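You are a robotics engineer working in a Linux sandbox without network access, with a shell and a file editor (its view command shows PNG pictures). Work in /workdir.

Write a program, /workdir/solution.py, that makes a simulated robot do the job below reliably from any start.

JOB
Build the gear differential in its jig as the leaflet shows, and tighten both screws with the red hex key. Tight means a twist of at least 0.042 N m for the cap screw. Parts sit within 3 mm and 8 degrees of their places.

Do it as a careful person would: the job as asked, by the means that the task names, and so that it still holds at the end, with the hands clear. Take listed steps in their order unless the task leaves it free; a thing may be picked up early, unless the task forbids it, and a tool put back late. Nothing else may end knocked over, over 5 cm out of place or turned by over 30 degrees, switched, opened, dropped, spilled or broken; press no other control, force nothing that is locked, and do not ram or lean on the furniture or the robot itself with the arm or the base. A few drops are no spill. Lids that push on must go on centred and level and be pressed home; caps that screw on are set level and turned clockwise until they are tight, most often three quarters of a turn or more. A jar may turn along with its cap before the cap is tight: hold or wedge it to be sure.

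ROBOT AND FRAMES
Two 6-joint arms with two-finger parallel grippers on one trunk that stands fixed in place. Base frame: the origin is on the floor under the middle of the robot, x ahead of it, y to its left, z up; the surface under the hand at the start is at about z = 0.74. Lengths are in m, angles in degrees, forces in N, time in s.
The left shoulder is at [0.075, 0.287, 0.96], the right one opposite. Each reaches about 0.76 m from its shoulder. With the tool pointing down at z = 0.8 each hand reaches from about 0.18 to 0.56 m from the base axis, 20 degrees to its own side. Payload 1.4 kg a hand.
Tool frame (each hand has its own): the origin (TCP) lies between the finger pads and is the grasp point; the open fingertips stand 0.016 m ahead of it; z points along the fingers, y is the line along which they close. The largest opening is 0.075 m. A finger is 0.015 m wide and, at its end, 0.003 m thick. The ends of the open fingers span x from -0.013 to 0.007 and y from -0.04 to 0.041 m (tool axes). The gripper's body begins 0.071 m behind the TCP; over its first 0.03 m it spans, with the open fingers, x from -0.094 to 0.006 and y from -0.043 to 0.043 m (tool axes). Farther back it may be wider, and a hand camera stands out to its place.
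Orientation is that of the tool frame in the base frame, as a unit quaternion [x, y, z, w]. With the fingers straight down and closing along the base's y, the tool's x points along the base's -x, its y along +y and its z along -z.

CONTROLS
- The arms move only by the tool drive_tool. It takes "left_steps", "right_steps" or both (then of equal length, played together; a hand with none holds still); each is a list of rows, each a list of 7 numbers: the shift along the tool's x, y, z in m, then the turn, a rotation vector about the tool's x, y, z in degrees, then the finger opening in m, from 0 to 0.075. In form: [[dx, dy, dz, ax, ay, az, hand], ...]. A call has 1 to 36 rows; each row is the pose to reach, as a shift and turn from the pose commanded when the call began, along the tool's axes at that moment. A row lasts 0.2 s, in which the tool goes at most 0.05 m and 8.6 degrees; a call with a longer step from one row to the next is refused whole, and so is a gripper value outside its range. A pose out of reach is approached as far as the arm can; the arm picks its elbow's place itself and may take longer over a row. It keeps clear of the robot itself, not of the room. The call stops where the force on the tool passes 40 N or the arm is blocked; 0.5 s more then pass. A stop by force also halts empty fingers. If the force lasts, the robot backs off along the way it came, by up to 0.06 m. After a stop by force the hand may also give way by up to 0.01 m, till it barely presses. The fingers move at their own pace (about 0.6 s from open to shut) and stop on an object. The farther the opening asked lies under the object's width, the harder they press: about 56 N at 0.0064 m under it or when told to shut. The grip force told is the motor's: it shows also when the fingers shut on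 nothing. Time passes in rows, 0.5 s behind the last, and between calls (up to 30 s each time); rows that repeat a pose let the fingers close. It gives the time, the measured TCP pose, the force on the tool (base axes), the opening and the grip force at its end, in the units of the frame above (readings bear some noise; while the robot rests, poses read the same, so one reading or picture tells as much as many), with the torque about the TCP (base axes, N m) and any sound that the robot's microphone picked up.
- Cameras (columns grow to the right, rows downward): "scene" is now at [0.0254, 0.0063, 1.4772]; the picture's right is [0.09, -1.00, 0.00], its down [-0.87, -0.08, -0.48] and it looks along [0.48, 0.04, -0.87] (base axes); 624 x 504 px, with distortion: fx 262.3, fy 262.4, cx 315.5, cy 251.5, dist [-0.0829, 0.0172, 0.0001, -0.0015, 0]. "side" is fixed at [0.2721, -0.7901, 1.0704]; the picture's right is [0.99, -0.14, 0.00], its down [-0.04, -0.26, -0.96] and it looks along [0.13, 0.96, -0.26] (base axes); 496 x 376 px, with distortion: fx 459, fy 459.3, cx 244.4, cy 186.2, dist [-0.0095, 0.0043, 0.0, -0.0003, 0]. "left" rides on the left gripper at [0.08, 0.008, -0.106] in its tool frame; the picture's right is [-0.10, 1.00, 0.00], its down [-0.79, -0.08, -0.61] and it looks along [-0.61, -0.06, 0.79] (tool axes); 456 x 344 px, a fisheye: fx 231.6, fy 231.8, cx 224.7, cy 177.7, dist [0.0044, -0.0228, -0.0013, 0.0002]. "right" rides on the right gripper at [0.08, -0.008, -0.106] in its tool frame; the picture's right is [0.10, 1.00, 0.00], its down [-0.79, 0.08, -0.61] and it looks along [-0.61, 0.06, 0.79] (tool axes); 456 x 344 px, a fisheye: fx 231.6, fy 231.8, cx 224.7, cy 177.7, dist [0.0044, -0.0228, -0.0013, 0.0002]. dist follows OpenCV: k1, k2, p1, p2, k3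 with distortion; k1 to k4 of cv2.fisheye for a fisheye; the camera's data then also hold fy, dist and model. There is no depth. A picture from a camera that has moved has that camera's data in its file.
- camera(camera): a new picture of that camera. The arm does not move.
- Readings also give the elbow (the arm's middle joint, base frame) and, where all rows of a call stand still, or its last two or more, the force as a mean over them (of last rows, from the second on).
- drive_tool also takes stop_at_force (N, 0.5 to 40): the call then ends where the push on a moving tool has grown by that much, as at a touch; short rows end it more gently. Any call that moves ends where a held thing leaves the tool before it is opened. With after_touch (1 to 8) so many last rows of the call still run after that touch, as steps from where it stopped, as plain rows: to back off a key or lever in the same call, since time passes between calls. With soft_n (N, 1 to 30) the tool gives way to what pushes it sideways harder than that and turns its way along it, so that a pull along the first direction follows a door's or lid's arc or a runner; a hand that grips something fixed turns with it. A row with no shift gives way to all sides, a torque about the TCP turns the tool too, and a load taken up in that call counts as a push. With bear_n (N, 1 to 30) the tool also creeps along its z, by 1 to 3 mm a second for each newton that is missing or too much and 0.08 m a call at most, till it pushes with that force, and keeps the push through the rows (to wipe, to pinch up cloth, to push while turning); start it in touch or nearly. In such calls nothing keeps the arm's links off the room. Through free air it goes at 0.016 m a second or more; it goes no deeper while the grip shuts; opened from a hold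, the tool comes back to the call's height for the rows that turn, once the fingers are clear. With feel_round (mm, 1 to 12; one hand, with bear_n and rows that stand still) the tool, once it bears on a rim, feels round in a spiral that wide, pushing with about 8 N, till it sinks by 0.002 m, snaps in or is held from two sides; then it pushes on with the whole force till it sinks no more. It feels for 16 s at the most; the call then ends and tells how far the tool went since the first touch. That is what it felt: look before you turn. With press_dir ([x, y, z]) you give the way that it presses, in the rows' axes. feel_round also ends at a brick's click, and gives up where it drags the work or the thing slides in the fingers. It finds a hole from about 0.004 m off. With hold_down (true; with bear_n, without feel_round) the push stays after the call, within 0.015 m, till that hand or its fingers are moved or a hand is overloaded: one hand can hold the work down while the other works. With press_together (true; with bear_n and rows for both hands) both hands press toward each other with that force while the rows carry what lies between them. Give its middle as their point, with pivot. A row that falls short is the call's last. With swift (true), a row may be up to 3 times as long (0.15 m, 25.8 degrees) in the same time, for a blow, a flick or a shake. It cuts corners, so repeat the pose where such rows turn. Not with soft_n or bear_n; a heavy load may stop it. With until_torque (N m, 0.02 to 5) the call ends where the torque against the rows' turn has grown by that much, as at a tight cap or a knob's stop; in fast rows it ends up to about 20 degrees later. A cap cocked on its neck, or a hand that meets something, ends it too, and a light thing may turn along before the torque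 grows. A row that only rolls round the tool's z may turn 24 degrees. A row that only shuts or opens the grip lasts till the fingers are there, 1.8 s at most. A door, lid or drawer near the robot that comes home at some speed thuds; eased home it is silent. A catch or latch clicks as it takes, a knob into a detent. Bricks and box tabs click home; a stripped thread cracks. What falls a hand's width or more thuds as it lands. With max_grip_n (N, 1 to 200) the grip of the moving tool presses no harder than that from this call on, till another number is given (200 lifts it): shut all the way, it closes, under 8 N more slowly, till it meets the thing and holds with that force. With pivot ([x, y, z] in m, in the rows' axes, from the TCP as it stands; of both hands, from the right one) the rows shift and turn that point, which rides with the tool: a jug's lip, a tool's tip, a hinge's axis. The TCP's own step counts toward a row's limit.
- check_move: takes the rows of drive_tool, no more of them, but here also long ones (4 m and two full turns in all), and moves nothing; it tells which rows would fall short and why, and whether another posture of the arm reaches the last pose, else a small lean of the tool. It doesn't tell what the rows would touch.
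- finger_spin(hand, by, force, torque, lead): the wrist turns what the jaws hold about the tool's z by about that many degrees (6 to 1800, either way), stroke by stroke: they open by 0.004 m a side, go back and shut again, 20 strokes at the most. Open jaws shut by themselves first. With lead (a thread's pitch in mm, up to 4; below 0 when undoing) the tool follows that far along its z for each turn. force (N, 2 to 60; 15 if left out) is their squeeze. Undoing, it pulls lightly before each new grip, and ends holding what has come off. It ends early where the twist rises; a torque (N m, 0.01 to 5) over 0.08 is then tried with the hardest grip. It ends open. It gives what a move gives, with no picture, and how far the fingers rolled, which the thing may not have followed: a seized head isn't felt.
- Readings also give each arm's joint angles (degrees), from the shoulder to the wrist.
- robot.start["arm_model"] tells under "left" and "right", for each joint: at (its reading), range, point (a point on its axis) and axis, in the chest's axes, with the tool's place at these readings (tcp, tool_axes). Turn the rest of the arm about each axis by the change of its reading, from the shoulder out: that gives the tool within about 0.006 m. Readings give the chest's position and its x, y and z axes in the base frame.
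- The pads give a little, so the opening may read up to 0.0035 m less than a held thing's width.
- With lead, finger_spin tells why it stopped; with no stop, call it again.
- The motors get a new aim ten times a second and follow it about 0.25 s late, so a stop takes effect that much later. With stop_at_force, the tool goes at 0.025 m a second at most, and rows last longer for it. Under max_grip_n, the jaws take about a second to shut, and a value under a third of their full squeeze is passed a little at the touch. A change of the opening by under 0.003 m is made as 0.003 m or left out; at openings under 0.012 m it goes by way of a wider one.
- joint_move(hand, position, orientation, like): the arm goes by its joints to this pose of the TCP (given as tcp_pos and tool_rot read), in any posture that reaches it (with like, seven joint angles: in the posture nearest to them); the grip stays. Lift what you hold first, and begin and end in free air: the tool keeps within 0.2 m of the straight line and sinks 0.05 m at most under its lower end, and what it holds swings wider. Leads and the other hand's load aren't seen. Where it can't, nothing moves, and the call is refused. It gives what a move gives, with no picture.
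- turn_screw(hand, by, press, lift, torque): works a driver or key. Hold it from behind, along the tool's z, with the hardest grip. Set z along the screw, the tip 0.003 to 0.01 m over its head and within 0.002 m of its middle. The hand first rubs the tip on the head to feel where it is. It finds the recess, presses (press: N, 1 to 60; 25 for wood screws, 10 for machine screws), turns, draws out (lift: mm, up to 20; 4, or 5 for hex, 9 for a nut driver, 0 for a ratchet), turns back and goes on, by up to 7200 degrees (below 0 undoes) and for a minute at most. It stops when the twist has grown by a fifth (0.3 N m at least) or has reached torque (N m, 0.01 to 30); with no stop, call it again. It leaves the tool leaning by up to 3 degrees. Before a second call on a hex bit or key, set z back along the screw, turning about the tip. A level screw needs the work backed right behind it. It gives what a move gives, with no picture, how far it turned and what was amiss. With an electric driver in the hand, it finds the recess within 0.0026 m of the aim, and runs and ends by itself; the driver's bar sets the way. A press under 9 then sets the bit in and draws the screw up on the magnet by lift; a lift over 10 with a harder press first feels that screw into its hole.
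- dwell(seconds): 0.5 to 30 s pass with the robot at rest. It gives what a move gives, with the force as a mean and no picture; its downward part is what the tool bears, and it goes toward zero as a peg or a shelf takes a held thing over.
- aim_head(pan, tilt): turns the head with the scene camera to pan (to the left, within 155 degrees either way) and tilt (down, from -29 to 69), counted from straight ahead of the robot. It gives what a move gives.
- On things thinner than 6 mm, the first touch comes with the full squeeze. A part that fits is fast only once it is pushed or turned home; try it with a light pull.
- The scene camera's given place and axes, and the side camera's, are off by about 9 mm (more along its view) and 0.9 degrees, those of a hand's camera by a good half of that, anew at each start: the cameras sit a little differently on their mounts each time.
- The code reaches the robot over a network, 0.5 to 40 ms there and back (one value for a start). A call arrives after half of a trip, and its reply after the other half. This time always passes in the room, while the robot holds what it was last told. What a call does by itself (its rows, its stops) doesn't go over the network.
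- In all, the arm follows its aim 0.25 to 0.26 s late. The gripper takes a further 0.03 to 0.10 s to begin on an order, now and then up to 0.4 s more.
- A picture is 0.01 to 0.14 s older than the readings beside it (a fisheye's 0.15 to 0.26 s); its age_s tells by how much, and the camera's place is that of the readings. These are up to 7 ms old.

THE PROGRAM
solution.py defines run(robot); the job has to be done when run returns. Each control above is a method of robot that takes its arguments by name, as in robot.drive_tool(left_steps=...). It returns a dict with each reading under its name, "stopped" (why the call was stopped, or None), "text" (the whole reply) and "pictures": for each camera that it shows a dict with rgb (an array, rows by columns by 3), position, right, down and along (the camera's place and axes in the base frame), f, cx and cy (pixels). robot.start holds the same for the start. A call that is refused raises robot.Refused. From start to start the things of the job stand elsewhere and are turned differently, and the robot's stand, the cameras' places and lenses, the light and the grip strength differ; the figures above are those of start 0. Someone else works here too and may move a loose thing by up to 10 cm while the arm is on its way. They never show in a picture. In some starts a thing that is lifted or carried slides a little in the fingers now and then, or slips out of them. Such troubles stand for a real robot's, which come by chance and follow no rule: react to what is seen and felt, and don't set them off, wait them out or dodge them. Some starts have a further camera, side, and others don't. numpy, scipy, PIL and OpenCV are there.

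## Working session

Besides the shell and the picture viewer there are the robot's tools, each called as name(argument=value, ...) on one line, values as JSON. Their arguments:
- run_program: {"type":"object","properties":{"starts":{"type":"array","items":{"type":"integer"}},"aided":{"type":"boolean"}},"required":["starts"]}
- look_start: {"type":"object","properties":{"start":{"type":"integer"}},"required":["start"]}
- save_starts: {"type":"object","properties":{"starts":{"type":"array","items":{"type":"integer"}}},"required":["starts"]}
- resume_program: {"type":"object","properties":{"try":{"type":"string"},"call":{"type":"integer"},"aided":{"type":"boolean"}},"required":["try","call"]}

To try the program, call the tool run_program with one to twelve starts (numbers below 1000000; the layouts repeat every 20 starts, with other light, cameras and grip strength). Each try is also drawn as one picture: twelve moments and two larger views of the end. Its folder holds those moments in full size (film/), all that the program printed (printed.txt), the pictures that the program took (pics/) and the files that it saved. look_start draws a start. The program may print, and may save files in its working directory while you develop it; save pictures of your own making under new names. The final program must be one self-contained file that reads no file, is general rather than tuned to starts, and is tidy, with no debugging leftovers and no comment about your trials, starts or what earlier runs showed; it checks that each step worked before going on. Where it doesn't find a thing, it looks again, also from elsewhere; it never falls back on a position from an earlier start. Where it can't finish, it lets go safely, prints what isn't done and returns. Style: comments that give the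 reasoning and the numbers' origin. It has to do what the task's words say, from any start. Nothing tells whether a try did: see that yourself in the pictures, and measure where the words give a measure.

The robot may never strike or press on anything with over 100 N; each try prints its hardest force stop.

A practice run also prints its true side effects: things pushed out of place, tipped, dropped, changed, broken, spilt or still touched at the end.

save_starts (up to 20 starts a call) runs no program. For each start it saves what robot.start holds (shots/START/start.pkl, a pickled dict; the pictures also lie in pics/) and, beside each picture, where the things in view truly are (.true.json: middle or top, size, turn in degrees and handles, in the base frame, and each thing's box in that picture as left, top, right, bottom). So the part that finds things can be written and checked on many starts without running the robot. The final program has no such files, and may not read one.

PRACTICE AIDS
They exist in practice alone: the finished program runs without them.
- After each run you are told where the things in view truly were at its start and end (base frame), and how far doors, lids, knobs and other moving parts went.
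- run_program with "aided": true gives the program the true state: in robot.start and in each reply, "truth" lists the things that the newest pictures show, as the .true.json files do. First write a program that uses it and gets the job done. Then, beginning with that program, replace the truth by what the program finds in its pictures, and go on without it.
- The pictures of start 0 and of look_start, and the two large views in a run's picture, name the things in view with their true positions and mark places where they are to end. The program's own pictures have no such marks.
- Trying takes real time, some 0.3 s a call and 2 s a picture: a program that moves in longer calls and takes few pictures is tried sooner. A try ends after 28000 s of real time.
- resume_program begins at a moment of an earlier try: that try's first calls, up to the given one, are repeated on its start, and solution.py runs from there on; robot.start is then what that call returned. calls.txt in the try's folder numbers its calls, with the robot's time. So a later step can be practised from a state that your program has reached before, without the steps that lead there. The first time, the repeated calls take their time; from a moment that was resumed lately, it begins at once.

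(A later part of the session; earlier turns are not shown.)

```bash
cd /workdir && sed -n 1,272p src/k_fit.py
```

```text
# ---------------------------------------------------------------------------- putting parts in

class Fit:
    """How a part sits on its base and gets there, in mm.

    `at` is its frame in the base's, `folds` the number of turns about its axis that are as good. It begins to
    engage at each of the `heights` over its seat, and is let go at `drop`, where the fingers would meet the case.
    `twist` (degrees) is how far it is wiggled if it does not go in, `push` (N) how hard it is pressed home.
    """

    def __init__(self, base, at, folds, heights, drop=0, twist=0, push=0):
        self.base, self.at, self.folds, self.twist, self.push = base, at, folds, twist * RAD, push
        self.heights, self.drop = np.array(heights) * MM, drop * MM


ROUND = 24  # folds that stand for any turn
FITS = {"case": Fit("jig", spot(0, 0, 28.5, 90), 2, [14.3], twist=5),
        "lower sun": Fit("case", spot(0, 0, -10.3), ROUND, [29.8], 25.3),
        "cross": Fit("case", spot(0, 0, 31.5, 45), 4, [8.8], 5.8, 5),
        "upper sun": Fit("case", spot(0, 0, 73.3) @ frame(R=rx(math.pi)), ROUND, [3], 1.5),
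        "gasket": Fit("case", spot(0, 0, 38.3), 4, [5.7], 3),
        "ring": Fit("case", spot(0, 0, 39.8), 4, [33.5, 4.2], twist=4),
        "first screw": Fit("ring", spot(PITCH / MM, 0, -2.3), ROUND, [9.5]),
        "second screw": Fit("ring", spot(PITCH / MM, 0, -2.3, 180), ROUND, [9.5]),
        "bearing": Fit("ring", spot(0, 0, 9.9), ROUND, [11.1], push=20),
        "cup": Fit("ring", spot(0, 0, 21.2), ROUND, [12.3], twist=35, push=15)}
GAP = 2.5 * MM  # a part is lined up this far over where it engages; heights are known to about a millimetre
# Where a part is offered while it does not go in, against the aim: across the closing line, where its place in the
# fingers is least sure, and along it. Holes take it from about 0.5 mm off.
OFFERS = MM * np.array([(0, 0), (0, 0), (-0.8, 0), (0.8, 0), (0, 0.7), (0, -0.7), (-1.6, 0), (1.6, 0), (0, 0),
                        (-0.9, 0.9), (0.9, -0.9), (-0.9, -0.9), (0.9, 0.9), (0, 1.5), (0, -1.5)])


class Fitter(Handler):
    """Puts the parts in, and checks each."""

    def __init__(self, robot):
        super().__init__(robot)
        self.fits, self.done, self.laid = copy.deepcopy(FITS), [], []

    def seat(self, name, fold=0):
        """A part's place on its base as that is known now. The base stands level."""
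        fit, base = self.fits[name], self.things[self.fits[name].base]
        T = frame(base.centre(), rz(heading(base.T))) @ frame(-base.shape.mid)
        return T @ fit.at @ frame(R=rz(2 * math.pi * fold / fit.folds))

    def headroom(self, name):
        """The height over its seat at which a part passes 15 mm over all that is built there."""
        seat = self.seat(name)
        top = max([TABLE] + [apply(t.T, t.shape.skin)[:, 2].max() for t in self.things.values()
                             if t.name in self.done and norm((t.centre() - seat[:3, 3])[:2]) < 0.06])
        return 0.015 + max(self.fits[name].heights[0] + GAP, top - lowest(self.things[name].at(seat)))

    def unsettle(self, turn=0.8):
        """Allows for the case's play in the jig, a millimetre and two or three degrees, after it was touched."""
        for name in self.firm[len(MARKS):]:
            self.world.loosen(self.things[name], spread([0.5, 0.5, 0.05], [0.05, 0.05, turn]))

    def hover(self, hand, goal, foot, allow, height):
        """Brings the tool to `height` over the pose `goal`, on the arc along which touch_down will take it there.

        `foot` is the point of the held thing that has to be exact.
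        """
        point = apply(goal @ self.load(hand)[1], foot)
        way = hand.downward(point)
        hand.settle(lifted(goal, way * height / way[2]), point + way * height / way[2], allow)

    def enter(self, hand, name, fold, height, floor):
        """Gets the held part started where it engages, at `height` over its seat, and takes it down to `floor`."""
        thing, fit = self.things[name], self.fits[name]
        foot = Z * (thing.shape.lo if thing.T[2, 2] > 0 else thing.shape.hi)
        allow = np.r_[0.3 * MM, 0.3 * MM, MM, RAD, RAD, (0.7 if 1 < fit.folds < ROUND else 3) * RAD]

        def goal(up):
            T = self.seat(name, fold) @ inv(self.load(hand)[1])
            along = unit(T[:3, 1] * [1, 1, 0])
            return lifted(T, offer[0] * np.cross(Z, along) + offer[1] * along + up * Z)

        def over():
            return thing.T[2, 3] - self.seat(name)[2, 3]

        for count, offer in enumerate(OFFERS):
            hand.slide(goal(height + GAP + 0.002), 0.008, count == 0)
            hand.unsure |= count in (1, 8)
            for _ in range(2):
                self.watch(hand)
                if hand.unsure:
                    self.show(hand, apply(thing.T, foot))
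                    if name != "key" and hand.follow([goal(height + GAP)])[0, 2] - hand.chain.crank < SHAKY - 2 * RAD:
                        raise Trouble(f"the {name} sits askew in the fingers, and the arm would have to stretch too far")
                self.hover(hand, goal(height), foot, allow, GAP)
            print("   hover", count, (gap(thing.T, self.seat(name, fold)) * SC).round(1), end="")  #dev
            hand.touch_down(apply(thing.T, foot), over() - height + 0.0015, 1.5)
            print(" touch", (gap(thing.T, self.seat(name, fold)) * SC).round(1), end="")  #dev
            hand.slide(goal(floor - 0.001), 0.003, False)
            print(" down", (gap(thing.T, self.seat(name, fold)) * SC).round(1), hand.force)  #dev
            for start, end in ((0, 1), (1, 0), (0, -1), (-1, 0)) if fit.twist else ():
                if over() > floor + 0.0018:
                    hand.press_round(goal(floor), apply(thing.T, foot), start * fit.twist, end * fit.twist, 3)
                    print("   twist", (gap(thing.T, self.seat(name, fold)) * SC).round(1), hand.force)  #dev
            self.unsettle()
            # A part that has slid down beside its place is as low as one that went in.
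            if over() < floor + 0.0018 and norm((thing.T - self.seat(name))[:2, 3]) < 0.007:
                return
        hand.withdraw(lifted(hand.tool(), 0.01))
        raise Trouble(f"the {name} does not go in")

    def insert(self, hand, name, fold):
        thing, fit = self.things[name], self.fits[name]
        self.travel(hand, lifted(self.seat(name, fold) @ inv(self.load(hand)[1]), self.headroom(name)))
        self.watch(hand, True)
        hand.unsure |= hand.hold is FALLEN_KEY
        for height in fit.heights:
            self.enter(hand, name, fold, height, max(fit.drop, height - 0.006))
        # Folds are alike, so the part's axes are now counted like its base's; a round part keeps its own.
        seat = self.seat(name)
        seat = turned(seat, seat[:3, 3], (heading(thing.T) - heading(seat)) * (fit.folds in (1, ROUND)))
        if fit.heights[-1] - 0.006 > fit.drop:
            hand.slide(lifted(hand.tool(), (seat - thing.T)[:3, 3] + (fit.drop - 0.001) * Z), 0.004, False)
        print("   home", (gap(thing.T, seat) * SC).round(1), hand.force)  #dev
        if name == "key" and thing.T[2, 3] > seat[2, 3] + fit.drop + 0.006:
            raise Trouble("the key sticks high in its holder")
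        if name in SCREWS:
            # A screw's tip tends to stay on the edge of the gasket's hole, 2.3 mm short of the thread.
            hand.stir(thing.T[:3, 3], 3, 3)
            print("   stirred", (gap(thing.T, seat) * SC).round(1), hand.force)  #dev
            hand.touch_down(thing.centre(), 0, 0)
        if fit.push:
            hand.touch_down(thing.centre(), 0, fit.push)
            print("   pushed", (gap(thing.T, seat) * SC).round(1), hand.force)  #dev
            hand.touch_down(thing.centre(), 0, 0)
        self.unsettle()
        self.let_go(hand, seat, spread([0.6, 0.6, 0.3], [0.3, 0.3, 1.5]), max(0.03, self.headroom(name) - fit.drop))

    def appraise(self, thing, views, doubt=1):
        """Fits a part that has been put in, at its seat and above. Returns the score, the part as fitted and its covariance."""
        # Only a screw's head shows, which tells nothing of its tilt; but a screw that leans has its head off.
        loose = spread(1.5, 0.01) if thing.name in SCREWS else spread([1.5, 1.5, 2], [5, 5, 3])
        scene, best = [t for t in self.things.values() if t is not thing], None
        for up in np.r_[0, 0.004:self.fits[thing.name].heights[0] + GAP:0.005]:
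            trial = thing.at(lifted(thing.T, up))
            score, cov = fit_thing(trial, views, scene, loose * doubt ** 2)
            print("   inspect %.0f: %.2f" % (up * 1e3, score), (gap(trial.T, thing.T) * SC).round(1), "off", ((trial.centre() - apply(self.seat(thing.name), thing.shape.mid)) * 1e3).round(1))  #dev
            # The fingers felt it go home, so another place has to fit clearly better.
            if not best or score > best[0] + 0.12:
                best = score, trial, cov
            if best[0] > 0.5:
                break
        return best

    def sits(self, thing):
        """Whether a part is at its seat, as far as the pictures can tell; one that rests on a dowel leans 6 degrees."""
        off = thing.centre() - apply(self.seat(thing.name), thing.shape.mid)
        if thing.name == "lower sun":
            # Little of it shows, but it gets that deep only with its shaft in the bore.
            return abs(off[2]) < 3.5 * MM and norm(off[:2]) < 8 * MM
        return (abs(off[2]) < 2.4 * MM and norm(off[:2]) < (2.2 if thing.name in SCREWS else 3.5) * MM
                and HOLDS[thing.name].tilt(thing.T) < (4.5 if thing.name in ("gasket", "ring") else 8))

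    def inspect(self, hand, name):
        """Looks at a part that has been put in, from more sides if it seems amiss. Raises Trouble if it is."""
        thing, views = self.things[name], []
        for turns in ((-40, 40), (0, 80, -80)):
            views += self.look_round(thing.centre(), turns, 20 if name == "lower sun" else 40, 0.18, thing, hand=hand)
            gone = [view.scores["case"] < 0.12 for view in views if "case" in view.scores]
            if name not in ("case", "key") and len(gone) > 1 and all(gone):
                raise Spoilt("the case has left the jig")
            score, trial, cov = self.appraise(thing, views)
            dev_thing(self, name, "placed")  #dev
            if score > 0.3 and self.sits(trial):
                return
        if score > 0.3:
            self.world.put(trial, cov + spread(0.5, 1))
            raise Trouble(f"the {name} does not sit right")
        # It can't be made out here; unless it turns up on the table, the fingers' word has to do.
        try:
            super().hunt(name)
        except Trouble:
            self.world.put(thing, spread(0.6, 1))
        else:
            raise Trouble(f"the {name} has fallen off")

    def hunt(self, name):
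        """A part that was lost over its seat is looked for there too, where the search of the table doesn't reach."""
        self.world.forget(name)
        score, fit = 0, self.fits.get(name)
        if fit and name in self.last_seen and norm((self.last_seen[name] - self.seat(name)[:3, 3])[:2]) < 0.025:
            thing = Thing(name, SHAPES[KIND[name]], self.seat(name))
            self.world.put(thing, spread(3, 6))
            views = self.look_round(thing.centre(), (-60, 0, 60), 20 if name == "lower sun" else 40, 0.18)
            score, thing, cov = self.appraise(thing, views, 2)
        if score < 0.55:
            try:
                return super().hunt(name)
            except Trouble:
                if score < 0.33:
                    raise
        self.world.put(thing, cov + spread(0.5, 1))

    def seats(self, name):
        return [lifted(self.seat(name, fold), self.fits[name].drop) for fold in range(self.fits[name].folds)]

    def plans(self, thing):
        """The Plan for putting a part straight in, and the one for first putting it down better; either may be None.

        A part that lies awkwardly is first stood up on a free spot, unless it would hardly stay standing;
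        if it can't even be stood up from where it lies, it is laid down elsewhere.
        """
        name, hold = thing.name, hold_for(thing)
        # A dowel that catches the lightly held gasket tips it, unless it lies on the closing line.
        shunned = 0.6 * (name == "gasket") * self.seat(name)[:3, 0]
        uses = self.placing(self.seats(name), self.headroom(name) - self.fits[name].drop, shunned)
        direct = None if hold is SHANK else self.plan(thing, hold, uses)
        awkward = not direct or hold.sway > 0 and hold.tilt(thing.T) > 15 and abs(direct.grip[2, 2]) < math.cos(27 * RAD)
        detour = self.plan(thing, hold, self.resting(thing, hold)) if awkward and hold is not HOLDS["key"] else None
        return direct, None if direct and detour and hold.tilt(detour.place) > 45 else detour

    def prospect(self, thing):
        """The cost of going on from where a part lies."""
        direct, detour = self.plans(thing)
        if detour and detour.hold.tilt(detour.place) < 45:
            return detour.cost + 2
        return direct.cost if direct else 20 if detour else 30

    def put_aside(self, hand):
        """Puts the held thing on a free spot, or back where it was taken from if that is better."""
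        thing, grip = self.world.held(hand), inv(self.load(hand)[1])
        fingers, home = finger_shape(hand.hold.width, hand.hold.eased), self.homes[thing.name]
        rests = [(cost + self.crowding(hand, T @ grip, fingers, thing.name), T) for cost, T in self.resting(thing, hand.hold, 27)(hand, grip)]
        best = 60, home
        for cost, T in sorted(rests + [(9, home)] * (hand.hold.tilt(home) > 55), key=lambda rest: rest[0]):
            if hand.hold.tilt(T) > 55 and cost + 3 < best[0]:
                # Laying a part as it has lain before would go round in circles.
                again = sum(norm((T - old)[:3, 2:] * [0.05, 1]) < 0.035 for old in self.laid)
                cost += max(3, self.prospect(thing.at(T))) + 3 * again
                print("   rest", round(cost, 1), (T[:3, 3] * 1e3).round(), T[:3, 2].round(1))  #dev
            elif hand.hold.tilt(T) > 55:
                continue
            best = min(best, (cost, T), key=lambda rest: rest[0])
        self.laid.append(best[1])
        self.set_down(hand, best[1])

    def fetch(self, name):
        """Takes a part so that it can be put in. Returns the hand and the fold of the seat, or None if it is in already."""
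        for rounds_left in (3, 2, 1, 0):
            thing = self.study(name)
            if self.sits(thing):
                return None
            if name in SCREWS:
                # One that was picked up lying is held from the side, where a finger would meet the ring first.
                self.fits[name].drop = 2.5 * MM * (thing.T[2, 2] < 0.7)
            direct, detour = self.plans(thing)
            if detour and rounds_left:
                self.take(thing, detour)
                self.tried.pop()
                self.put_aside(detour.hand)
            elif direct:
                self.take(thing, direct)
                return direct.hand, np.argmin([norm(seat - direct.place) for seat in self.seats(name)])
            else:
                break
        raise Trouble(f"no grip on the {name}")

    def put_in(self, name):
        taken = self.fetch(name)
        if taken:
            self.insert(taken[0], name, taken[1])
            self.inspect(taken[0], name)
        if name in ("case", "ring"):
            self.firm.append(name)
```

```bash
cd /workdir && seg(){ awk -v a="$2" -v b="$3" '$0~"CHECKPOINT "a{on=1;next} $0~"CHECKPOINT "b{on=0} on' runs/040_start$1/out.txt; }; echo 169 ring; seg 169 gasket ring | grep -vE "^ look|settle|pose|relocate|spot|twist" | cut -c1-130 | tail -32; echo; echo 184 ring;  seg 184 gasket ring | grep -vE "^ look|settle|pose|spot|twist|touch|hover" | cut -c1-130 | tail -42
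```

```text
169 ring
 down [-0.3 -0.1  4.4  0.1  0.  -0. ] [-3.3 -2.   4.8]
   watch 0.50 0.66 [-0.9 -1.8  0.7 -2.2  0.2 -0. ] (np.int64(172), np.float64(0.5755813953488372)) SLIP
   observed [-0.5 -0.6  0.  -1.5  1.6  0. ] at point [-0.5 -0.5  0. ]
   hover 1 [-0.8  0.1  6.2 -1.4  1.2  0.4]
 touch [-1.  -0.4  4.2 -1.5  1.3  0.4]
 down [ 1.   2.5  5.6  0.9 -0.5 -0.2] [-0.6 -1.2  0.3]
   hover 2 [ 0.4  0.6  6.2 -0.4 -0.4 -0.2]
 touch [ 0.4 -0.9  3.7 -0.7 -0.1 -0.2]
 down [ 3.5  3.2  4.6  1.  -0.7 -0.2] [-0.4 -1.1  1.1]
   hover 3 [-0.2 -0.5  5.1  0.   0.  -0.3]
 touch [-0.3 -1.   3.7 -0.1  0.1 -0.3]
 down [ 2.2  2.3  4.7  0.9 -0.8 -0. ] [-1.1 -2.4  1.1]
   watch 0.60 0.71 [-0.4 -0.2 -0.  -1.   1.5 -0. ] None 
   hover 4 [-0.2  0.3  5.  -0.   0.1  0.1]
 touch [-0.1 -0.3  3.8 -0.1  0.2  0. ]
 down [ 1.8  2.1  4.6  0.5 -0.6 -0. ] [ 0.1 -0.6  2. ]
   watch 0.56 0.67 [-0.4 -0.2 -0.  -1.   1.7  0. ] None 
   hover 5 [ 0.8 -0.4  5.5  0.4 -0.2  0. ]
 touch [ 0.9 -1.3  3.8  0.2 -0.1 -0. ]
 down [ 3.5  1.6  4.5  0.7 -0.8 -0.1] [ 0.4 -0.5 -0.1]
   watch 0.60 0.71 [-0.4 -0.3  0.  -1.1  1.6 -0. ] None 
   hover 6 [ 1.2  0.6  5.3 -0.  -0.1 -0.5]
 touch [ 0.6  0.7  4.1 -0.1 -0.  -0.5]
 down [ 3.   3.4  4.5  0.8 -0.8  0.1] [-1.  -2.1  1. ]
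   watch 0.56 0.69 [-0.4 -0.3 -0.  -1.5  1.8 -0.1] None 
   watch 0.55 0.70 [-0.5 -0.4  0.  -1.5  1.9 -0.1] (np.int64(215), np.float64(0.4744186046511628)) 
   hover 7 [-0.9 -1.9  4.5 -0.  -0.2  0. ]
 touch [-1.2 -3.3  2.7 -0.3  0.  -0. ]
 down [-1.5 -1.5 -0.3 -0.  -0.  -0.1] [-0.9 -2.2 -0.3]
   home [-1.5 -1.5 -0.3 -0.  -0.  -0.1] [-0.9 -2.2 -0.3]
   inspect 0: 0.79 [-0.  -0.1 -0.1 -0.6  0.6 -0.3] off [-0.2  0.2 -0.5]
  THING ring placed [455.6 120.7 818.5] tilt 0 yaw 91 | truth [-0.6  0.3  0.5] tilt 0 yaw 91

184 ring
 down [ 2.8  0.8  4.3  0.2 -0.5 -0.1] [0.6 0.6 3.4]
   watch 0.53 0.66 [-2.  -1.4  1.  -2.5  2.9  0. ] None 
   watch 0.53 0.65 [-2.1 -1.4  1.  -2.5  2.8  0. ] None 
 down [ 0.5 -0.   4.4  0.1 -0.4  0. ] [0.4 1.3 2.1]
   watch 0.53 0.64 [-2.1 -1.4  1.  -2.3  2.8 -0. ] None 
   watch 0.52 0.63 [-2.1 -1.5  1.  -2.5  3.   0.1] None 
 down [ 1.1  1.3  4.5  0.2 -0.3  0. ] [ 0.3 -0.2  3.1]
   watch 0.58 0.70 [-1.9 -1.3  1.  -2.4  2.9  0.1] None 
   watch 0.53 0.64 [-2.  -1.3  1.  -2.4  2.9 -0. ] None 
 down [ 1.7 -0.1  4.2  0.  -0.3 -0.1] [-2.3 -1.6  2.8]
   watch 0.55 0.66 [-1.9 -1.3  1.  -2.2  2.7 -0. ] None 
   watch 0.53 0.66 [-1.9 -1.2  1.  -2.   2.7  0. ] None 
 down [ 1.9  1.7  4.4  0.1 -0.3  0. ] [ 0.4 -0.6  3.9]
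   watch 0.53 0.64 [-2.  -1.4  1.  -2.5  2.9  0. ] None 
   watch 0.52 0.65 [-2.  -1.3  1.  -2.3  2.8  0. ] None 
 down [ 0.3 -0.4  4.6  0.2 -0.3 -0.1] [1.5 1.  2.7]
   watch 0.52 0.65 [-2.  -1.4  1.  -2.4  2.8  0. ] None 
   watch 0.52 0.65 [-2.  -1.4  1.  -2.3  2.6 -0. ] None 
   observed [-0.8 -0.4  0.1 -0.9  1.8 -0. ] at point [-0.8 -0.4  0.1]
 down [ 0.3  0.1  5.   0.2 -0.1 -0. ] [1.2 0.3 3.1]
 down [ 2.7  1.9  4.5  0.3 -0.4 -0. ] [-0.6  0.8  0.8]
   watch 0.55 0.65 [-1.8 -1.3  0.9 -2.2  2.7 -0. ] None 
   watch 0.55 0.65 [-1.7 -1.2  0.9 -2.2  2.7 -0. ] None 
 down [ 0.8 -0.8  4.7  0.2 -0.5 -0. ] [0.  0.9 2.9]
 down [ 3.1  1.   4.4  0.3 -0.5 -0. ] [-2.3 -0.1  3.1]
   watch 0.56 0.66 [-1.8 -1.3  1.  -2.2  2.7  0. ] None 
 down [ 0.8  1.9  4.9  0.3 -0.5 -0.1] [-0.2  0.5  1.4]
   watch 0.55 0.65 [-1.8 -1.2  0.9 -2.2  2.8 -0. ] None 
 down [ 1.6  2.4  4.8  0.3 -0.4 -0.2] [-1.  -0.3  2.2]
   watch 0.57 0.68 [-1.7 -1.2  0.9 -2.2  2.7  0. ] None 
 down [ 3.9 -0.3  4.8  0.3 -0.6  0.2] [-0.4  0.3  3.1]
the ring does not go in; trying again
   set down [-1.8 -2.1 -1.2 -0.6  0.5  0. ]
  THING ring found 1.02 [322.4 -31.7 750.3] tilt 0 yaw -68 | truth [-0.4 -0.3 -0.3] tilt 0 yaw -68
plan ring right 1.78 [ 42.  33. 115.  17.  -5. -11.] [29. 58. 51. 55. -2. -2.] 0.035 bend 101 37 lean 20 [ 0.  0. 11.] to [512. -1
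gripped 0.0189 [ 0.7  0.6  1.5  0.1 -0.3  0.2]
in hand 0.0189 [0.8 0.2 0.6 0.5 0.7 0.5]
 down [-3.1 -1.7 16.9 -0.6  1.3 -0. ] [ 2.3  1.4 -1.5]
 down [-0.8 -0.4  4.8  0.2  0.2 -0.1] [-0.7  0.5  4. ]
   home [ -1.9   0.2  -0.2   0.6   0.5 176.9] [-1.8 -1.6  4.7]
   inspect 0: 0.78 [-0.1 -0.1 -0.1 -0.4  0.8 -0.4] off [-0.3  0.1 -0.3]
  THING ring placed [506.1 -29.2 818.3] tilt 0 yaw 90 | truth [-0.1  0.2  0.7] tilt 0 yaw -90
```

```bash
cd /workdir && sed -n 225,423p src/j_handle.py
```

```text
        """Three bare places on the table, as far from other things as may be, that both hands reach well."""
        xy = np.stack(np.meshgrid(np.arange(0.25, 0.52, 0.02), np.arange(-0.16, 0.17, 0.02)), -1).reshape(-1, 2)
        xy = xy[within(self.table, xy, 0.05)]
        pts = np.c_[xy, np.full(len(xy), TABLE + 0.005)]
        clear = np.min([norm(xy[:, None] - apply(t.T, t.shape.skin[::3])[:, :2], axis=2).min(1)
                        for t in [*self.things.values(), *self.walls] if t.name != name], 0)
        clear[np.min([self.things[mark].distance(pts) for mark in MARKS], 0) < 0] = 0
        cost = 6 * np.exp(-clear / 0.035) + [sum(min(1.5, self.strain(
            hand, pointing(p + 0.04 * Z, bearing(hand.chain.base, p)))) for hand in self.hands) for p in pts]
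        spots = []
        for _ in range(3):
            spots.append(pts[cost.argmin()])
            cost += 9 * (norm(pts - spots[-1], axis=1) < 0.09)
        return spots

    def resting(self, thing, hold, most=4):
        """The `uses` for `plan` when a thing is to be put on a free spot: upright if that can be done, else lying."""
        spots, rated = self.free_spots(thing.name), {}

        def rest(spot, roll, pitch, grip):
            T = pointing(spot, roll, pitch) @ inv(grip)
            return lifted(T, np.r_[(spot - thing.at(T).centre())[:2], TABLE - lowest(thing.at(T))])

        def ways(hand, grip):
            for pitch in range(-60, 61, 5):
                tilt = hold.tilt(pointing(Z, 0, pitch) @ inv(grip))
                cost = tilt / 25 + 3 * (hold.sway == 0) if tilt < hold.sway + 2.6 else 5 if abs(tilt - hold.lying) < 8 else None
                for i, roll in itertools.product(range(len(spots)), range(0, 360, 20)) if cost is not None else ():
                    T = rest(spots[i], roll, pitch, grip) @ grip
                    yield cost + 0.7 * i + 2 * (1 + T[2, 2]) + self.strain(hand, T, lifted(T, 0.04), backed(T, 0.04)), i, roll, pitch, tilt > 35

        def uses(hand, grip):
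            key = hand, *(grip[2, :3]).round(3)
            if key not in rated:
                # The best ways, upright and lying, of each 40 degrees of turn, as the room may rule some out.
                found = sorted(way for way in ways(hand, grip) if way[0] < math.inf)
                rated[key] = [way for lying in (False, True) for way in sorted(
                    {(way[1], way[2] // 40): way for way in found[::-1] if way[4] == lying}.values())[:most]]
            return [(cost, rest(spots[i], roll, pitch, grip)) for cost, i, roll, pitch, _ in rated[key]]
        return uses

    def confirm(self, hand, thing):
        score = self.look(hand, thing).scores[thing.name]
        if score is not None and score < 0.13:
            raise Trouble(f"the {thing.name} is no longer where it was")

    def take(self, thing, plan):
        """Picks a thing up and lifts it clear of whatever it stood in."""
        _, hand, hold, grip, opening, _ = plan
        dev_plan(thing, plan)  #dev
        allow, near = np.r_[0.7 * MM, 0.7 * MM, 1.0 * MM, [1.5 * RAD] * 3], min(hold.past, 0.01) + 0.014
        self.park(self.other(hand))
        hand.jaws, hand.hold, hand.alarm = opening, hold, CREPT
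        self.tried.append((hand, (thing.T @ grip)[:3, :3]))
        self.travel(hand, backed(thing.T @ grip, 0.045))
        self.confirm(hand, thing)
        hand.slide(backed(thing.T @ grip, near))
        self.confirm(hand, thing)
        hand.settle(backed(thing.T @ grip, near), thing.centre(), allow * [2, 2, 4, 1, 1, 1], 3)
        hand.slide(backed(thing.T @ grip, 0.002), 0.008)
        for _ in range(2):
            self.look(hand, thing)
            hand.settle(thing.T @ grip, apply(thing.T, hold.point), allow)
        if thing.name in SCREWS and abs(thing.T[2, 2]) < 0.7:
            # Fingertips a millimetre too high would squeeze a lying screw out downward, so they go down to the table.
            hand.touch_down(thing.centre(), lowest(hand.body()[0]) - lowest(thing), 1)
        hand.grip(0, hold.force)
        print("gripped", hand.opening, (gap(hand.tool(), thing.T @ grip) * SC).round(1))  #dev
        self.homes[thing.name], self.sightings[thing.name] = thing.T.copy(), []
        for board in MARKS[1:]:
            self.world.loosen(self.things[board], spread([0.2, 0.2, 0], [0, 0, 0.1]))
        if not hold.has(hand.opening):
            hand.grip(opening)
            self.world.loosen(thing, spread(1.5, 3))
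            raise Trouble(f"the grip on the {thing.name} failed")

        # The pads centre the part and square it; a round one keeps its turn about its own axis.
        held = inv(hand.tool()) @ thing.T
        point, axis, square = apply(held, hold.point), held[:3, 2], len(hold.turns) <= 4
        turn = np.cross(held[:3, :3] @ (grip[:3, 1].round() if square else grip[:3, 1]), Y)
        turn -= (turn @ axis) * axis * (not square)
        thing.T = hand.tool() @ frame(point * [1, 0, 1], rot(turn)) @ frame(-point) @ held
        axes = np.kron(np.eye(2), hand.tool()[:3, :3])
        self.world.put(thing, axes @ spread([0.4, 0.5, 0.4], [1.5, 1, 1.5]) @ axes.T, hand)
        hand.seen = self.look(hand, *[thing] * (thing.name != "key"))
        hand.withdraw(lifted(hand.tool(), 0.048 if thing.name == "key" else 0.035))
        self.watch(hand, True)
        print("in hand", hand.opening, (gap(inv(hand.tool()) @ thing.T @ grip, np.eye(4)) * SC).round(1))  #dev

    def watch(self, hand, measure=False, view=None):
        """Checks in a picture, by default a new one, that the held part has not slid in the fingers.

        The hand's camera always sees the part from the same side, so its errors would add up from picture to
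        picture; the part is measured anew only where it has plainly moved, or if that is asked for. Of the key
        it mostly sees just the handle, which tells too little of the tip.
        """
        thing = self.world.held(hand)
        if not hand.hold.has(hand.opening):
            raise Trouble(f"the {thing.name} has slipped out")
        view = view or self.look(hand)
        view.T, key = hand.tool() @ hand.eye(), thing.name == "key"
        moved = crept(view, hand.seen, thing, hand) if key else slid(view, thing, hand.tool(), self.world.scene(hand))
        if moved:
            thing.T, hand.unsure = moved[0], True
            self.world.put(thing, moved[1] + spread(0.2, 0.5), hand)
        elif measure and not key:
            self.world.measure(hand, view, thing, PRESENT)
        view.cache, hand.seen = {}, view

    def sight(self, hand, doubt):
        """Sets the held key's tip right from side to side, where its own hand's last picture shows the shaft's length."""
        key, view, world = self.things["key"], hand.seen, self.world
        tip, trial = key.T[:3, 3], key.at(key.T)
        side = unit(np.cross(key.T[:3, 2], tip - view.T[:3, 3]))
        print("   sight px %.0f" % norm(np.diff(view.project(apply(key.T, [0 * Z, 0.065 * Z])), axis=0)))  #dev
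        if norm(np.diff(view.project(apply(key.T, [0 * Z, 0.065 * Z])), axis=0)) < 0.25 * view.f[0]:
            return
        if fit_thing(trial, [view], world.scene(hand), spread(0.8, 1))[0] > 0.55:
            world.loosen(key, spread(0.4, 0.6) * doubt ** 2)
            A = side[None] @ world.leverage(key, tip)[:3]
            A[:, world.slot[hand.name]] -= side @ hand.leverage(tip, True)[:3]
            print("   sight %.2f" % (side @ (trial.T[:3, 3] - tip) * 1e3))  #dev
            world.correct(A, A @ world.P @ A.T + (0.3 * MM) ** 2, [side @ (trial.T[:3, 3] - tip)], 0)

    def observe(self, hand, point, doubt=1):
        """Has the other hand look at the held part near `point`; the holding hand's camera can't tell its distance."""
        thing, other = self.world.held(hand), self.other(hand)
        self.watch(hand)
        if thing.name == "key":
            self.sight(hand, doubt)
            cov = sliding(thing, hand.tool(), hand.hold.point)
        else:
            ray, cov = unit(thing.centre() - (hand.tool() @ hand.eye())[:3, 3]), spread(0.4, [1, 1, 0.5])
            cov[:3, :3] += np.outer(ray, ray) * (2 * MM) ** 2
        before = self.world.grips[thing.name][1]  #dev
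        # Hands get closest side by side, so the part is viewed near the picture's edge.
        for course, slope in ((0, 20), (25, 35), (-25, 35)):
            self.world.loosen(thing, cov * doubt ** 2)
            views = self.behold(other, point, course, slope, 0.26, thing, across=-math.copysign(0.9, other.chain.base[1]))
            if views and (views[0].scores[thing.name] or 0) > 0.35:
                break
        self.watch(hand, True)
        print("   observed", (gap(thing.T, hand.tool() @ before) * SC).round(1), "at point", ((apply(thing.T @ inv(hand.tool() @ before), point) - point) * 1e3).round(1))  #dev
        self.park(other)
        hand.unsure = False

    def show(self, hand, point):
        """Like `observe`, but first turns a slender part about `point` so that it is seen along the closing line.

        Both its sliding and the holding camera's blind direction lie square to that line.
        """
        if self.world.held(hand).name not in SCREWS + ("key",):
            return self.observe(hand, point)
        start, best = lifted(hand.tool(), 0.012), math.copysign(20 * RAD, -hand.chain.base[1])

        def free(T):
            q = hand.joints_for(T, 4 * RAD)
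            return q is not None and q[2] - hand.chain.crank > SHAKY and self.room(hand, q, None, self.load(hand), far=0.005) > 0.003

        turn = wrap(best - math.atan2(-start[0, 1], start[1, 1]), math.pi)
        ways = [[hand.tool(), *itertools.takewhile(free, (turned(start, point, angle * f) for f in np.linspace(0, 1, 19)))]
                for angle in (turn, turn - math.copysign(math.pi, turn))]
        way = max(ways, key=lambda way: round(abs(way[-1][:3, 1] @ rz(best) @ Y), 1))
        print("   show", round(turn / RAD), [len(w) for w in ways], len(way))  #dev
        hand.glide(hand.follow(way))
        self.observe(hand, point + 0.012 * Z + 0.03 * Z * (self.world.held(hand).name == "key"))
        hand.glide(hand.follow(way[::-1]))

    def let_go(self, hand, T, cov, rise=0.04):
        """Opens the fingers, takes the part to be at T from now on, and draws the hand up."""
        thing = self.world.held(hand)
        for _ in range(3):
            hand.grip(hand.hold.eased)
            if hand.opening > hand.hold.eased - 0.0012:
                break
            # Fingertips that can't open are inside a bore and would lift what is round them, so they rise a little first.
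            print("   blocked", hand.opening)  #dev
            hand.grip(max(0, hand.hold.width - 0.004))
            hand.withdraw(lifted(hand.tool(), 0.003))
        thing.T, hand.unsure = T.copy(), False
        self.world.put(thing, cov)
        self.last_seen[thing.name] = thing.centre()
        hand.withdraw(backed(hand.tool(), rise))

    def set_down(self, hand, T):
        """Stands the held thing down at T, on the table or a board."""
        thing = self.world.held(hand)

        def goal(up):
            return lifted(T @ inv(self.world.grips[thing.name][1]), up)

        self.travel(hand, goal(0.035))
        self.watch(hand)
        hand.slide(goal(0.005), 0.01)
        self.watch(hand)
        hand.settle(goal(0.003), T[:3, 3], np.r_[3 * MM, 3 * MM, 1.5 * MM, [1.5 * RAD] * 3], 4)
        hand.touch_down(thing.centre(), lowest(thing) - lowest(thing.at(T)) + 0.001, 1)
        print("   set down", (gap(thing.T, T) * SC).round(1))  #dev
        self.let_go(hand, thing.T, spread(2, 5))
```

```bash
cd /workdir && seg(){ awk -v a="$2" -v b="$3" '$0~"CHECKPOINT "a{on=1;next} $0~"CHECKPOINT "b{on=0} on' runs/040_start$1/out.txt; }; echo 161; seg 161 ring "first screw" | grep -vE "^ look|settle|pose|relocate|spot|twist|touch" | cut -c1-130 | head -42; echo; echo 166;  awk '/CHECKPOINT first screw tight/{on=1} on' runs/040_start166/out.txt | grep -vE "^ look|settle|pose|spot" | cut -c1-130 | head -24; echo 174; awk '/CHECKPOINT first screw tight/{on=1} on' runs/040_start174/out.txt | grep -vE "^ look|settle|pose|spot|sight px" | cut -c1-130 | head -50
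```

```text
161
  THING first screw found 1.25 [ 293.1 -258.9  755.6] tilt 0 yaw -1 | truth [-0.1 -0.1  1.4] tilt 0 yaw -130
plan first screw right 0.76 [ -1.  17. 138.  25.  -2.  61.] [ 52.  54.  59.  67.  -3. -37.] 0.023 bend 124 45 lean 0 [ 0.  0. 13.]
gripped 0.0055 [-0.  -0.1 -0.7  0.7  0.2 -0.2]
in hand 0.0055 [-0.3  0.1 -1.   0.6 -0.7 -0.2]
   watch 0.69 0.85 [ 0.1  1.4  0.   4.7  0.2 -0. ] (np.int64(316), np.float64(0.8322784810126582)) SLIP
   show -70 [3, 15] 15
   watch 0.62 0.79 [ 0.1 -0.  -0.   0.1 -0.1  0. ] (np.int64(71), np.float64(0.5070422535211268)) 
   watch 0.68 0.79 [ 0.2 -0.  -0.1  0.  -0.5  0. ] None 
   observed [-0.4 -0.3 -0.6 -0.4  0.1  0. ] at point [-0.3 -0.3 -0.6]
   hover 0 [ 0.4  0.4 12.   0.2  0.6  0.9]
 down [-1.2 -0.1  8.   0.2 -0.  -0.2] [-2.1 -2.9  0.6]
   show -71 [3, 15] 15
   observed [-1.4  0.1 -2.2 -0.1 -0.3  0. ] at point [-1.4  0.1 -2.2]
   hover 1 [ 0.2  0.5 11.6 -0.1 -0.1 -0.6]
 down [-0.7 -0.8  6.1 -0.   0.   0.1] [-2.  -1.6  1.5]
   watch 0.71 0.84 [ 0.2  2.4  0.3  8.3 -0.3  0. ] None 
   hover 2 [ 0.3  1.5 12.7  0.3 -0.4 -0.4]
 down [-0.5 -0.3  5.9 -0.  -0.   0.2] [-0.9 -1.   0.9]
   watch 0.74 0.84 [ 0.1  2.4  0.4  8.4 -0.1 -0. ] None 
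   hover 3 [ 0.4 -0.3 11.1 -0.1  0.   1.6]
 down [ 0.7  0.   5.8  0.1 -0.2  0.2] [1.7 3.2 3. ]
   hover 4 [ 0.   0.5 12.1  0.1  0.4  2.5]
 down [-0.7 -1.2  5.9 -0.1 -0.2  0.1] [-1.7 -1.9  0.4]
   watch 0.70 0.85 [ 0.3  1.2 -0.6  2.6 -0.2 -0.1] (np.int64(244), np.float64(0.5368852459016393)) 
   hover 5 [ 1.3  0.7 12.8 -0.1  0.1 -0.7]
 down [ 0.5 -1.   5.8  0.1  0.1  0.1] [0.  0.  0.4]
   hover 6 [ 0.6  2.2 11.2  0.1  0.1 -0.2]
 down [ 1.1  2.7  5.8  0.6 -0.3 -0.2] [-1.3 -0.9  0.7]
   hover 7 [ 0.4 -0.7 13.1 -0.1 -0.1  0.2]
 down [-0.2 -2.2  5.6  0.1 -0.1  0.2] [-2.3 -1.9  1.2]
   show -69 [3, 15] 15
   watch 0.59 0.71 [-0.   0.  -0.   0.   0.1  0. ] None 
   observed [ 2.4 -0.2  3.3 -0.  -0.8 -0. ] at point [ 2.4 -0.2  3.3]
   hover 8 [ 1.   0.7 11.3 -0.   0.3  2.1]
 down [ 1.1  0.2  9.1  0.2 -0.4 -0. ] [1.  1.8 3.7]
   hover 9 [-0.1  1.6 12.8  0.8 -0.1 -1.1]
 down [-0.5  0.4  2.2  0.  -0.1  0.2] [-0.4  0.4  0.5]
   home [-0.4 -0.4  0.8  0.   0.1  0.1] [-2.  -1.6 -0.6]
   stirred [ 0.3  1.7 -0.6  0.6  0.2 -0. ] [-0.2  0.9  2.4]
   inspect 0: 0.81 [-0.5  0.7 -0.6 -0.   0.   0. ] off [ 0.1 -0.2 -0.8]
  THING first screw placed [356.6  41.7 814.2] tilt 0 yaw 149 | truth [-1.6  0.3  0.8] tilt 0 yaw 13

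166
=== CHECKPOINT first screw tight call 713 t 1137.2 real 2010 cpu 145 MB 318
   hover 0 [ 0.2  1.2 35.8 -0.8  0.1  0.6]
 touch [-0.5  2.3 31.1 -0.4  0.3  0.6]
 down [-0.4  0.6 29.5 -0.   0.2  0.1] [ 0.3 -0.7 -0.5]
   home [-0.5  0.  16.2 -0.1  0.4  0.1] [ 0.9 -0.5  1.2]
the key sticks high in its holder; trying again
DEV ABORT
Traceback (most recent call last):
  File "solution.py", line 3155, in run
    try: _run(Rec(robot))
         ~~~~^^^^^^^^^^^^
  File "solution.py", line 3043, in run
    builder.build()
    ~~~~~~~~~~~~~^^
  File "solution.py", line 3020, in build
    self.attempt(*step)
    ~~~~~~~~~~~~^^^^^^^
  File "solution.py", line 3164, in _attempt
    try: return _att(self,step,*a)
                ~~~~^^^^^^^^^^^^^^
  File "solution.py", line 3007, in attempt
    return step(*arguments)
  File "solution.py", line 2767, in return_key
    self.insert(hand, "key", self.berth(hand, inv(self.load(hand)[1]), self.homes["key"])[1])
174
=== CHECKPOINT first screw tight call 641 t 1018.6 real 1931 cpu 133 MB 302
   hover 0 [ 1.  -0.2 38.9 -0.1 -0.6  0.6]
 touch [-0.2 -0.1 36.5 -0.1 -0.2  0.6]
 down [ 0.6  1.  36.9  0.5  0.2 -0.5] [ 0.4 -1.1  4.7]
   show -71 [20, 4] 20
   observed [-2.  -0.8 -1.2 -0.   0.4 -0.3] at point [-1.9 -0.8 -1.2]
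   hover 1 [ 1.2  0.  37.6  1.1 -1.   0.9]
 touch [ 0.   0.4 35.1  1.2 -0.6  0.9]
 down [ 0.3  1.8 35.5  1.1  0.5 -0.7] [1.5 0.2 5.6]
   hover 2 [ 1.2  0.6 37.7  1.  -0.5  0.8]
 touch [-0.2  0.7 35.2  1.1 -0.1  0.8]
 down [ 0.3  1.7 35.5  0.6 -0.  -0.5] [-0.4 -0.2  3.1]
   hover 3 [ 1.1 -0.5 38.2  1.4 -0.8  0.7]
 touch [-0.1 -0.3 35.1  1.4 -0.4  0.7]
 down [-0.   1.6 35.4  1.3  0.5 -0.8] [ 2.2 -0.4  4.4]
   hover 4 [ 0.2  0.2 37.8  1.3 -0.6  0.8]
 touch [-0.8  0.2 35.3  1.3 -0.2  0.8]
 down [-0.7  1.9 35.5  0.9  0.2 -0.6] [ 0.  -0.3  3.1]
   hover 5 [ 1.8  0.  37.5  0.7 -0.6  0.9]
 touch [ 0.8 -0.2 35.   0.7 -0.2  0.9]
 down [ 1.1  1.6 35.7  0.7  0.2 -0.4] [ 1.  -0.4  3.4]
   hover 6 [ 1.3  1.8 37.1  1.3 -0.7  1. ]
 touch [ 0.4  1.8 34.9  1.3 -0.4  1.1]
 down [ 1.   3.2 35.4  0.7 -0.3 -0.4] [-0.8 -0.1  1.8]
   hover 7 [ 1.2 -1.8 38.7 -0.2 -1.4  1.7]
 touch [-0.4 -1.6 35.  -0.2 -0.9  1.8]
 down [ 0.2  0.3 35.4  0.8  0.3 -0.5] [ 1.3 -1.7  4.4]
   show -71 [20, 4] 20
   observed [-0.9 -0.4 -0.1 -0.2  0.4 -0.1] at point [-0.7 -0.3 -0.1]
DEV ABORT
Traceback (most recent call last):
  File "solution.py", line 3155, in run
    try: _run(Rec(robot))
         ~~~~^^^^^^^^^^^^
  File "solution.py", line 3043, in run
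    builder.build()
    ~~~~~~~~~~~~~^^
  File "solution.py", line 3020, in build
    self.attempt(*step)
    ~~~~~~~~~~~~^^^^^^^
  File "solution.py", line 3164, in _attempt
    try: return _att(self,step,*a)
                ~~~~^^^^^^^^^^^^^^
  File "solution.py", line 3007, in attempt
    return step(*arguments)
  File "solution.py", line 2767, in return_key
    self.insert(hand, "key", self.berth(hand, inv(self.load(hand)[1]), self.homes["key"])[1])
    ~~~~~~~~~~~^^^^^^^^^^^^^^^^^^^^^^^^^^^^^^^^^^^^^^^^^^^^^^^^^^^^^^^^^^^^^^^^^^^^^^^^^^^^^^
  File "solution.py", line 2432, in insert
    self.enter(hand, name, fold, height, max(fit.drop, height - 0.006))
```

```bash
cd /workdir && awk '/CHECKPOINT first screw tight/{on=1} on' runs/040_start174/out.txt | grep -vE "settle|pose|spot|touch|down" | cut -c1-210 | head -40; grep -n "KEY_TUBE" src/*.py | head; cat src/c_models.py | sed -n 1,72p
```

```text
=== CHECKPOINT first screw tight call 641 t 1018.6 real 1931 cpu 133 MB 302
 look 643 right flange board 0.94|jig 0.81|gear board 0.91 
 look 645 right flange board 0.95|jig 0.87|gear board 0.95 
 look 647 right flange board 0.94 [ 1.2 -0.6  0.2  0.  -0.2 -0. ] v0.4 m31|jig 0.88|gear board 0.95 
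   hover 0 [ 1.  -0.2 38.9 -0.1 -0.6  0.6]
 look 652 right flange board 0.95|jig 0.84|gear board 0.95 
   show -71 [20, 4] 20
 look 654 right flange board 0.98|jig 0.83|gear board 0.97 
   sight px 99
 look 656 left flange board 0.94|jig 0.71|gear board 0.94|ring 0.79|key 0.52 [ 10.  -11.6 -14.4   0.    0.3  -0.3] v3.7 m4 
 look 657 right flange board 0.97|jig 0.83|gear board 0.95 
   observed [-2.  -0.8 -1.2 -0.   0.4 -0.3] at point [-1.9 -0.8 -1.2]
 look 668 right flange board 0.95|jig 0.82|gear board 0.95 
   hover 1 [ 1.2  0.  37.6  1.1 -1.   0.9]
 look 680 right flange board 0.94|jig 0.79|gear board 0.93 
 look 687 right flange board 0.94|jig 0.79|gear board 0.94 
   hover 2 [ 1.2  0.6 37.7  1.  -0.5  0.8]
 look 691 right flange board 0.95|jig 0.79|gear board 0.93 
 look 700 right flange board 0.95|jig 0.80|gear board 0.93 
   hover 3 [ 1.1 -0.5 38.2  1.4 -0.8  0.7]
 look 704 right flange board 0.94|jig 0.79|gear board 0.92 
 look 708 right flange board 0.95|jig 0.80|gear board 0.95 
   hover 4 [ 0.2  0.2 37.8  1.3 -0.6  0.8]
 look 712 right flange board 0.95|jig 0.84|gear board 0.91 
 look 716 right flange board 0.94|jig 0.84|gear board 0.95 
   hover 5 [ 1.8  0.  37.5  0.7 -0.6  0.9]
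 look 726 right flange board 0.94|jig 0.81|gear board 0.94 
 look 735 right flange board 0.94|jig 0.82|gear board 0.95 
   hover 6 [ 1.3  1.8 37.1  1.3 -0.7  1. ]
 look 739 right flange board 0.95|jig 0.77|gear board 0.96 
 look 747 right flange board 0.95|jig 0.80|gear board 0.92 
   hover 7 [ 1.2 -1.8 38.7 -0.2 -1.4  1.7]
 look 751 right flange board 0.94|jig 0.77|gear board 0.92 
   show -71 [20, 4] 20
 look 753 right flange board 0.97|jig 0.84|gear board 0.95 
   sight px 99
 look 755 left flange board 0.94|jig 0.76|gear board 0.94|ring 0.79|key 0.49 [  9.3  -9.  -11.1  -0.2   0.4  -0.2] v3.6 m2 
 look 756 right flange board 0.96|jig 0.84|gear board 0.95 
   observed [-0.9 -0.4 -0.1 -0.2  0.4 -0.1] at point [-0.7 -0.3 -0.1]
 look 767 right flange board 0.95|jig 0.78|gear board 0.90 
src/c_models.py:24:KEY_TUBE = (55, -48)
src/c_models.py:31:    "flange board": Shape(plate() + tube(*KEY_TUBE, 43.4, 7.9, 2.2) + tube(-8.1, -22, 22.6, 4.75, 2.4)
src/c_models.py:53:KEY_ROOM = Shape([Cone("red", 8, 104, 30, at=spot(*KEY_TUBE))], 6)
src/l_key.py:145:            self.fits["key"] = Fit(board.name, spot(*KEY_TUBE, 7.9) @ frame(R=rz(heading(key.T) - heading(board.T))), 1, [35.5], 10)


def plate():
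    return [box("black", 0, 7.8, 179, 179), box("white", 7.8, 7.85, 179, 179)]


def tube(x, y, top, outer, inner=0):
    at = spot(x, y)
    return [Cone("grey", 7.8, top, outer, at=at)] + [Cone("black", 9, top, inner, at=at, cut=True)] * (inner > 0)


def bolt_circle(paint, z0, z1, r, angles, cut=True):
    return [Cone(paint, z0, z1, r, at=spot(PITCH / MM, 0, 0, a), cut=cut) for a in angles]


def planet(turn):
    at = frame(R=rz(turn * RAD) @ ry(90 * RAD))
    return [Cone("steel", 5, 24.5, 2, at=at), Cone("gold", 7.8, 13.9, 3.2, 7.2, at=at)]


# The kit's dimensions in mm, measured in close pictures. Each part's z is its axis, upward as it is built in;
# the jig and the boards have the base's axes when they stand square to the robot.
PITCH = 22.4 * MM  # radius of the circle of screw holes and dowels
KEY_TUBE = (55, -48)
SHAPES = {
    "jig": Shape([box("blue", 0, 15.2, 83, 118.8), box("grey", 15.2, 42.8, 42.9, 50.6),
                  box("shade", 15.2, 42.8, 20.2, 28.3, cut=True)], 2.5),
    "gear board": Shape(plate() + [box("grey", 7.8, 22.9, 31.3, 39.4, at=spot(-42.1, -42.1)),
                                   box("shade", 7.9, 22.9, 20.4, 28.6, at=spot(-42.1, -42.1), cut=True)]
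                        + tube(-55.2, 55, 38.6, 8.4, 4.5) + tube(42, -38, 19.4, 5.5) + tube(0, 25, 13, 3.6), 3),
    "flange board": Shape(plate() + tube(*KEY_TUBE, 43.4, 7.9, 2.2) + tube(-8.1, -22, 22.6, 4.75, 2.4)
                          + tube(-8.1, -66, 22.6, 4.75, 2.4)
                          + [Cone("dark", 7.8, 16.5, 21.4, at=spot(-45, 45)), Cone("grey", 16.5, 19.3, 15.6, at=spot(-45, 45)),
                             Cone("dark", 7.8, 16, 13.4, at=spot(-58, -25)), Cone("shade", 16, 19.1, 8.6, at=spot(-58, -25))], 3),
    "case": Shape([box("orange", 0, 14.5, 27.6, 19.6), Cone("orange", 14.5, 38.3, 27),
                   Cone("rust", 19.5, 38.3, 17.5, cut=True), Cone("hole", 0, 19.5, 4.4, cut=True)]
                  + [box("rust", 29.5, 38.3, 50.8, 5.2, at=spot(0, 0, 0, a), cut=True) for a in (45, 135)]
                  + bolt_circle("hole", 28, 38.3, 2.4, (0, 180)) + bolt_circle("steel", 38.3, 44, 1.75, (90, 270), False), 1.5),
    "sun": Shape([Cone("steel", 0, 1, 3, 4), Cone("steel", 1, 29.8, 4), Cone("grey", 29.8, 34.1, 14),
                  Cone("grey", 34.1, 38, 14, 7.2)], 1.2),
    "cross": Shape([box("dark", -3.6, 3.6, 10, 10)] + sum((planet(a) for a in (0, 90, 180, 270)), []), 1.2),
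    "gasket": Shape([Cone("green", 0, 1.5, 27.1), Cone("green", 0, 1.5, 17.3, cut=True)]
                    + bolt_circle("hole", 0, 1.5, 2.1, (0, 90, 180, 270)), 1.5),
    "ring": Shape([Cone("dark", 0, 7.2, 28.8), Cone("dark", 7.2, 9.9, 17, 12), Cone("grey", 9.9, 21, 9.7),
                   Cone("black", 0, 21, 4.4, cut=True)] + bolt_circle("black", 0, 7.2, 2.1, (0, 90, 180, 270)), 1.5),
    "bearing": Shape([Cone("steel", 0, 8, 15.9), Cone("cyan", 7.9, 8.02, 14.9), Cone("steel", 7.9, 8.04, 11.7),
                      Cone("shade", 0, 8.04, 10.5, cut=True)], 1.2),
    "cup": Shape([Cone("brass", 0, 22, 8), Cone("hole", 0, 22, 4.3, cut=True), box("hole", 13, 22, 17, 4.8, cut=True)], 1),
    "screw": Shape([Cone("black", 0, 14, 1.7), Cone("dark", 14, 18, 3.1)], 0.8, 70),
    "key": Shape([Cone("steel", 0, 65, 1.75), Cone("red", 65, 78.4, 5.8), box("red", 78.4, 94, 54.5, 13.2)], 1.5),
}
# The key is the one part that stands high, so its room is kept clear until it has been found.
KEY_ROOM = Shape([Cone("red", 8, 104, 30, at=spot(*KEY_TUBE))], 6)
DECOY = Shape([Cone("steel", 0, 20, 9)], 6)  # covers what was mistaken for a screw
# A finger's cross-sections from its tip back: tool z, back edge (x), inner and outer face (y from the gap).
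FINGER = ((16, -6, 0, 2.7), (-10.3, -29.2, 0.8, 7.6), (-48.3, -62.8, 3.6, 23), (-54, -76, 3.8, 26.6))
FINGER_FRONT = 5.9


def finger_shape(opening, wider=None):
    """Both fingers at an opening, or all that they sweep from there to a wider one."""
    a, b = opening / MM / 2, (wider or opening) / MM / 2
    cuts = [[[(x, s * y, z) for x, y in ((FINGER_FRONT, a + inner), (FINGER_FRONT, b + outer), (back, b + outer), (back, a + inner))]
             for z, back, inner, outer in FINGER] for s in (1, -1)]
    return Shape([Block("finger", c[i] + c[i + 1]) for c in cuts for i in range(3)], 1.5)


# The rest of the hand, a little oversize: slide rails, wrist motors, and the camera on its stalk.
PALM = Shape([box("finger", -101, -54, 102, 128, at=spot(-44, 0)), Cone("finger", -205, -101, 40, at=spot(-44, 0)),
              box("finger", -140, -112, 110, 30, at=spot(30, 0))], 6)
LENS = Shape([box("finger", -34, 3, 50, 50)], 6)
SHAPES["open"] = finger_shape(0.075)
```

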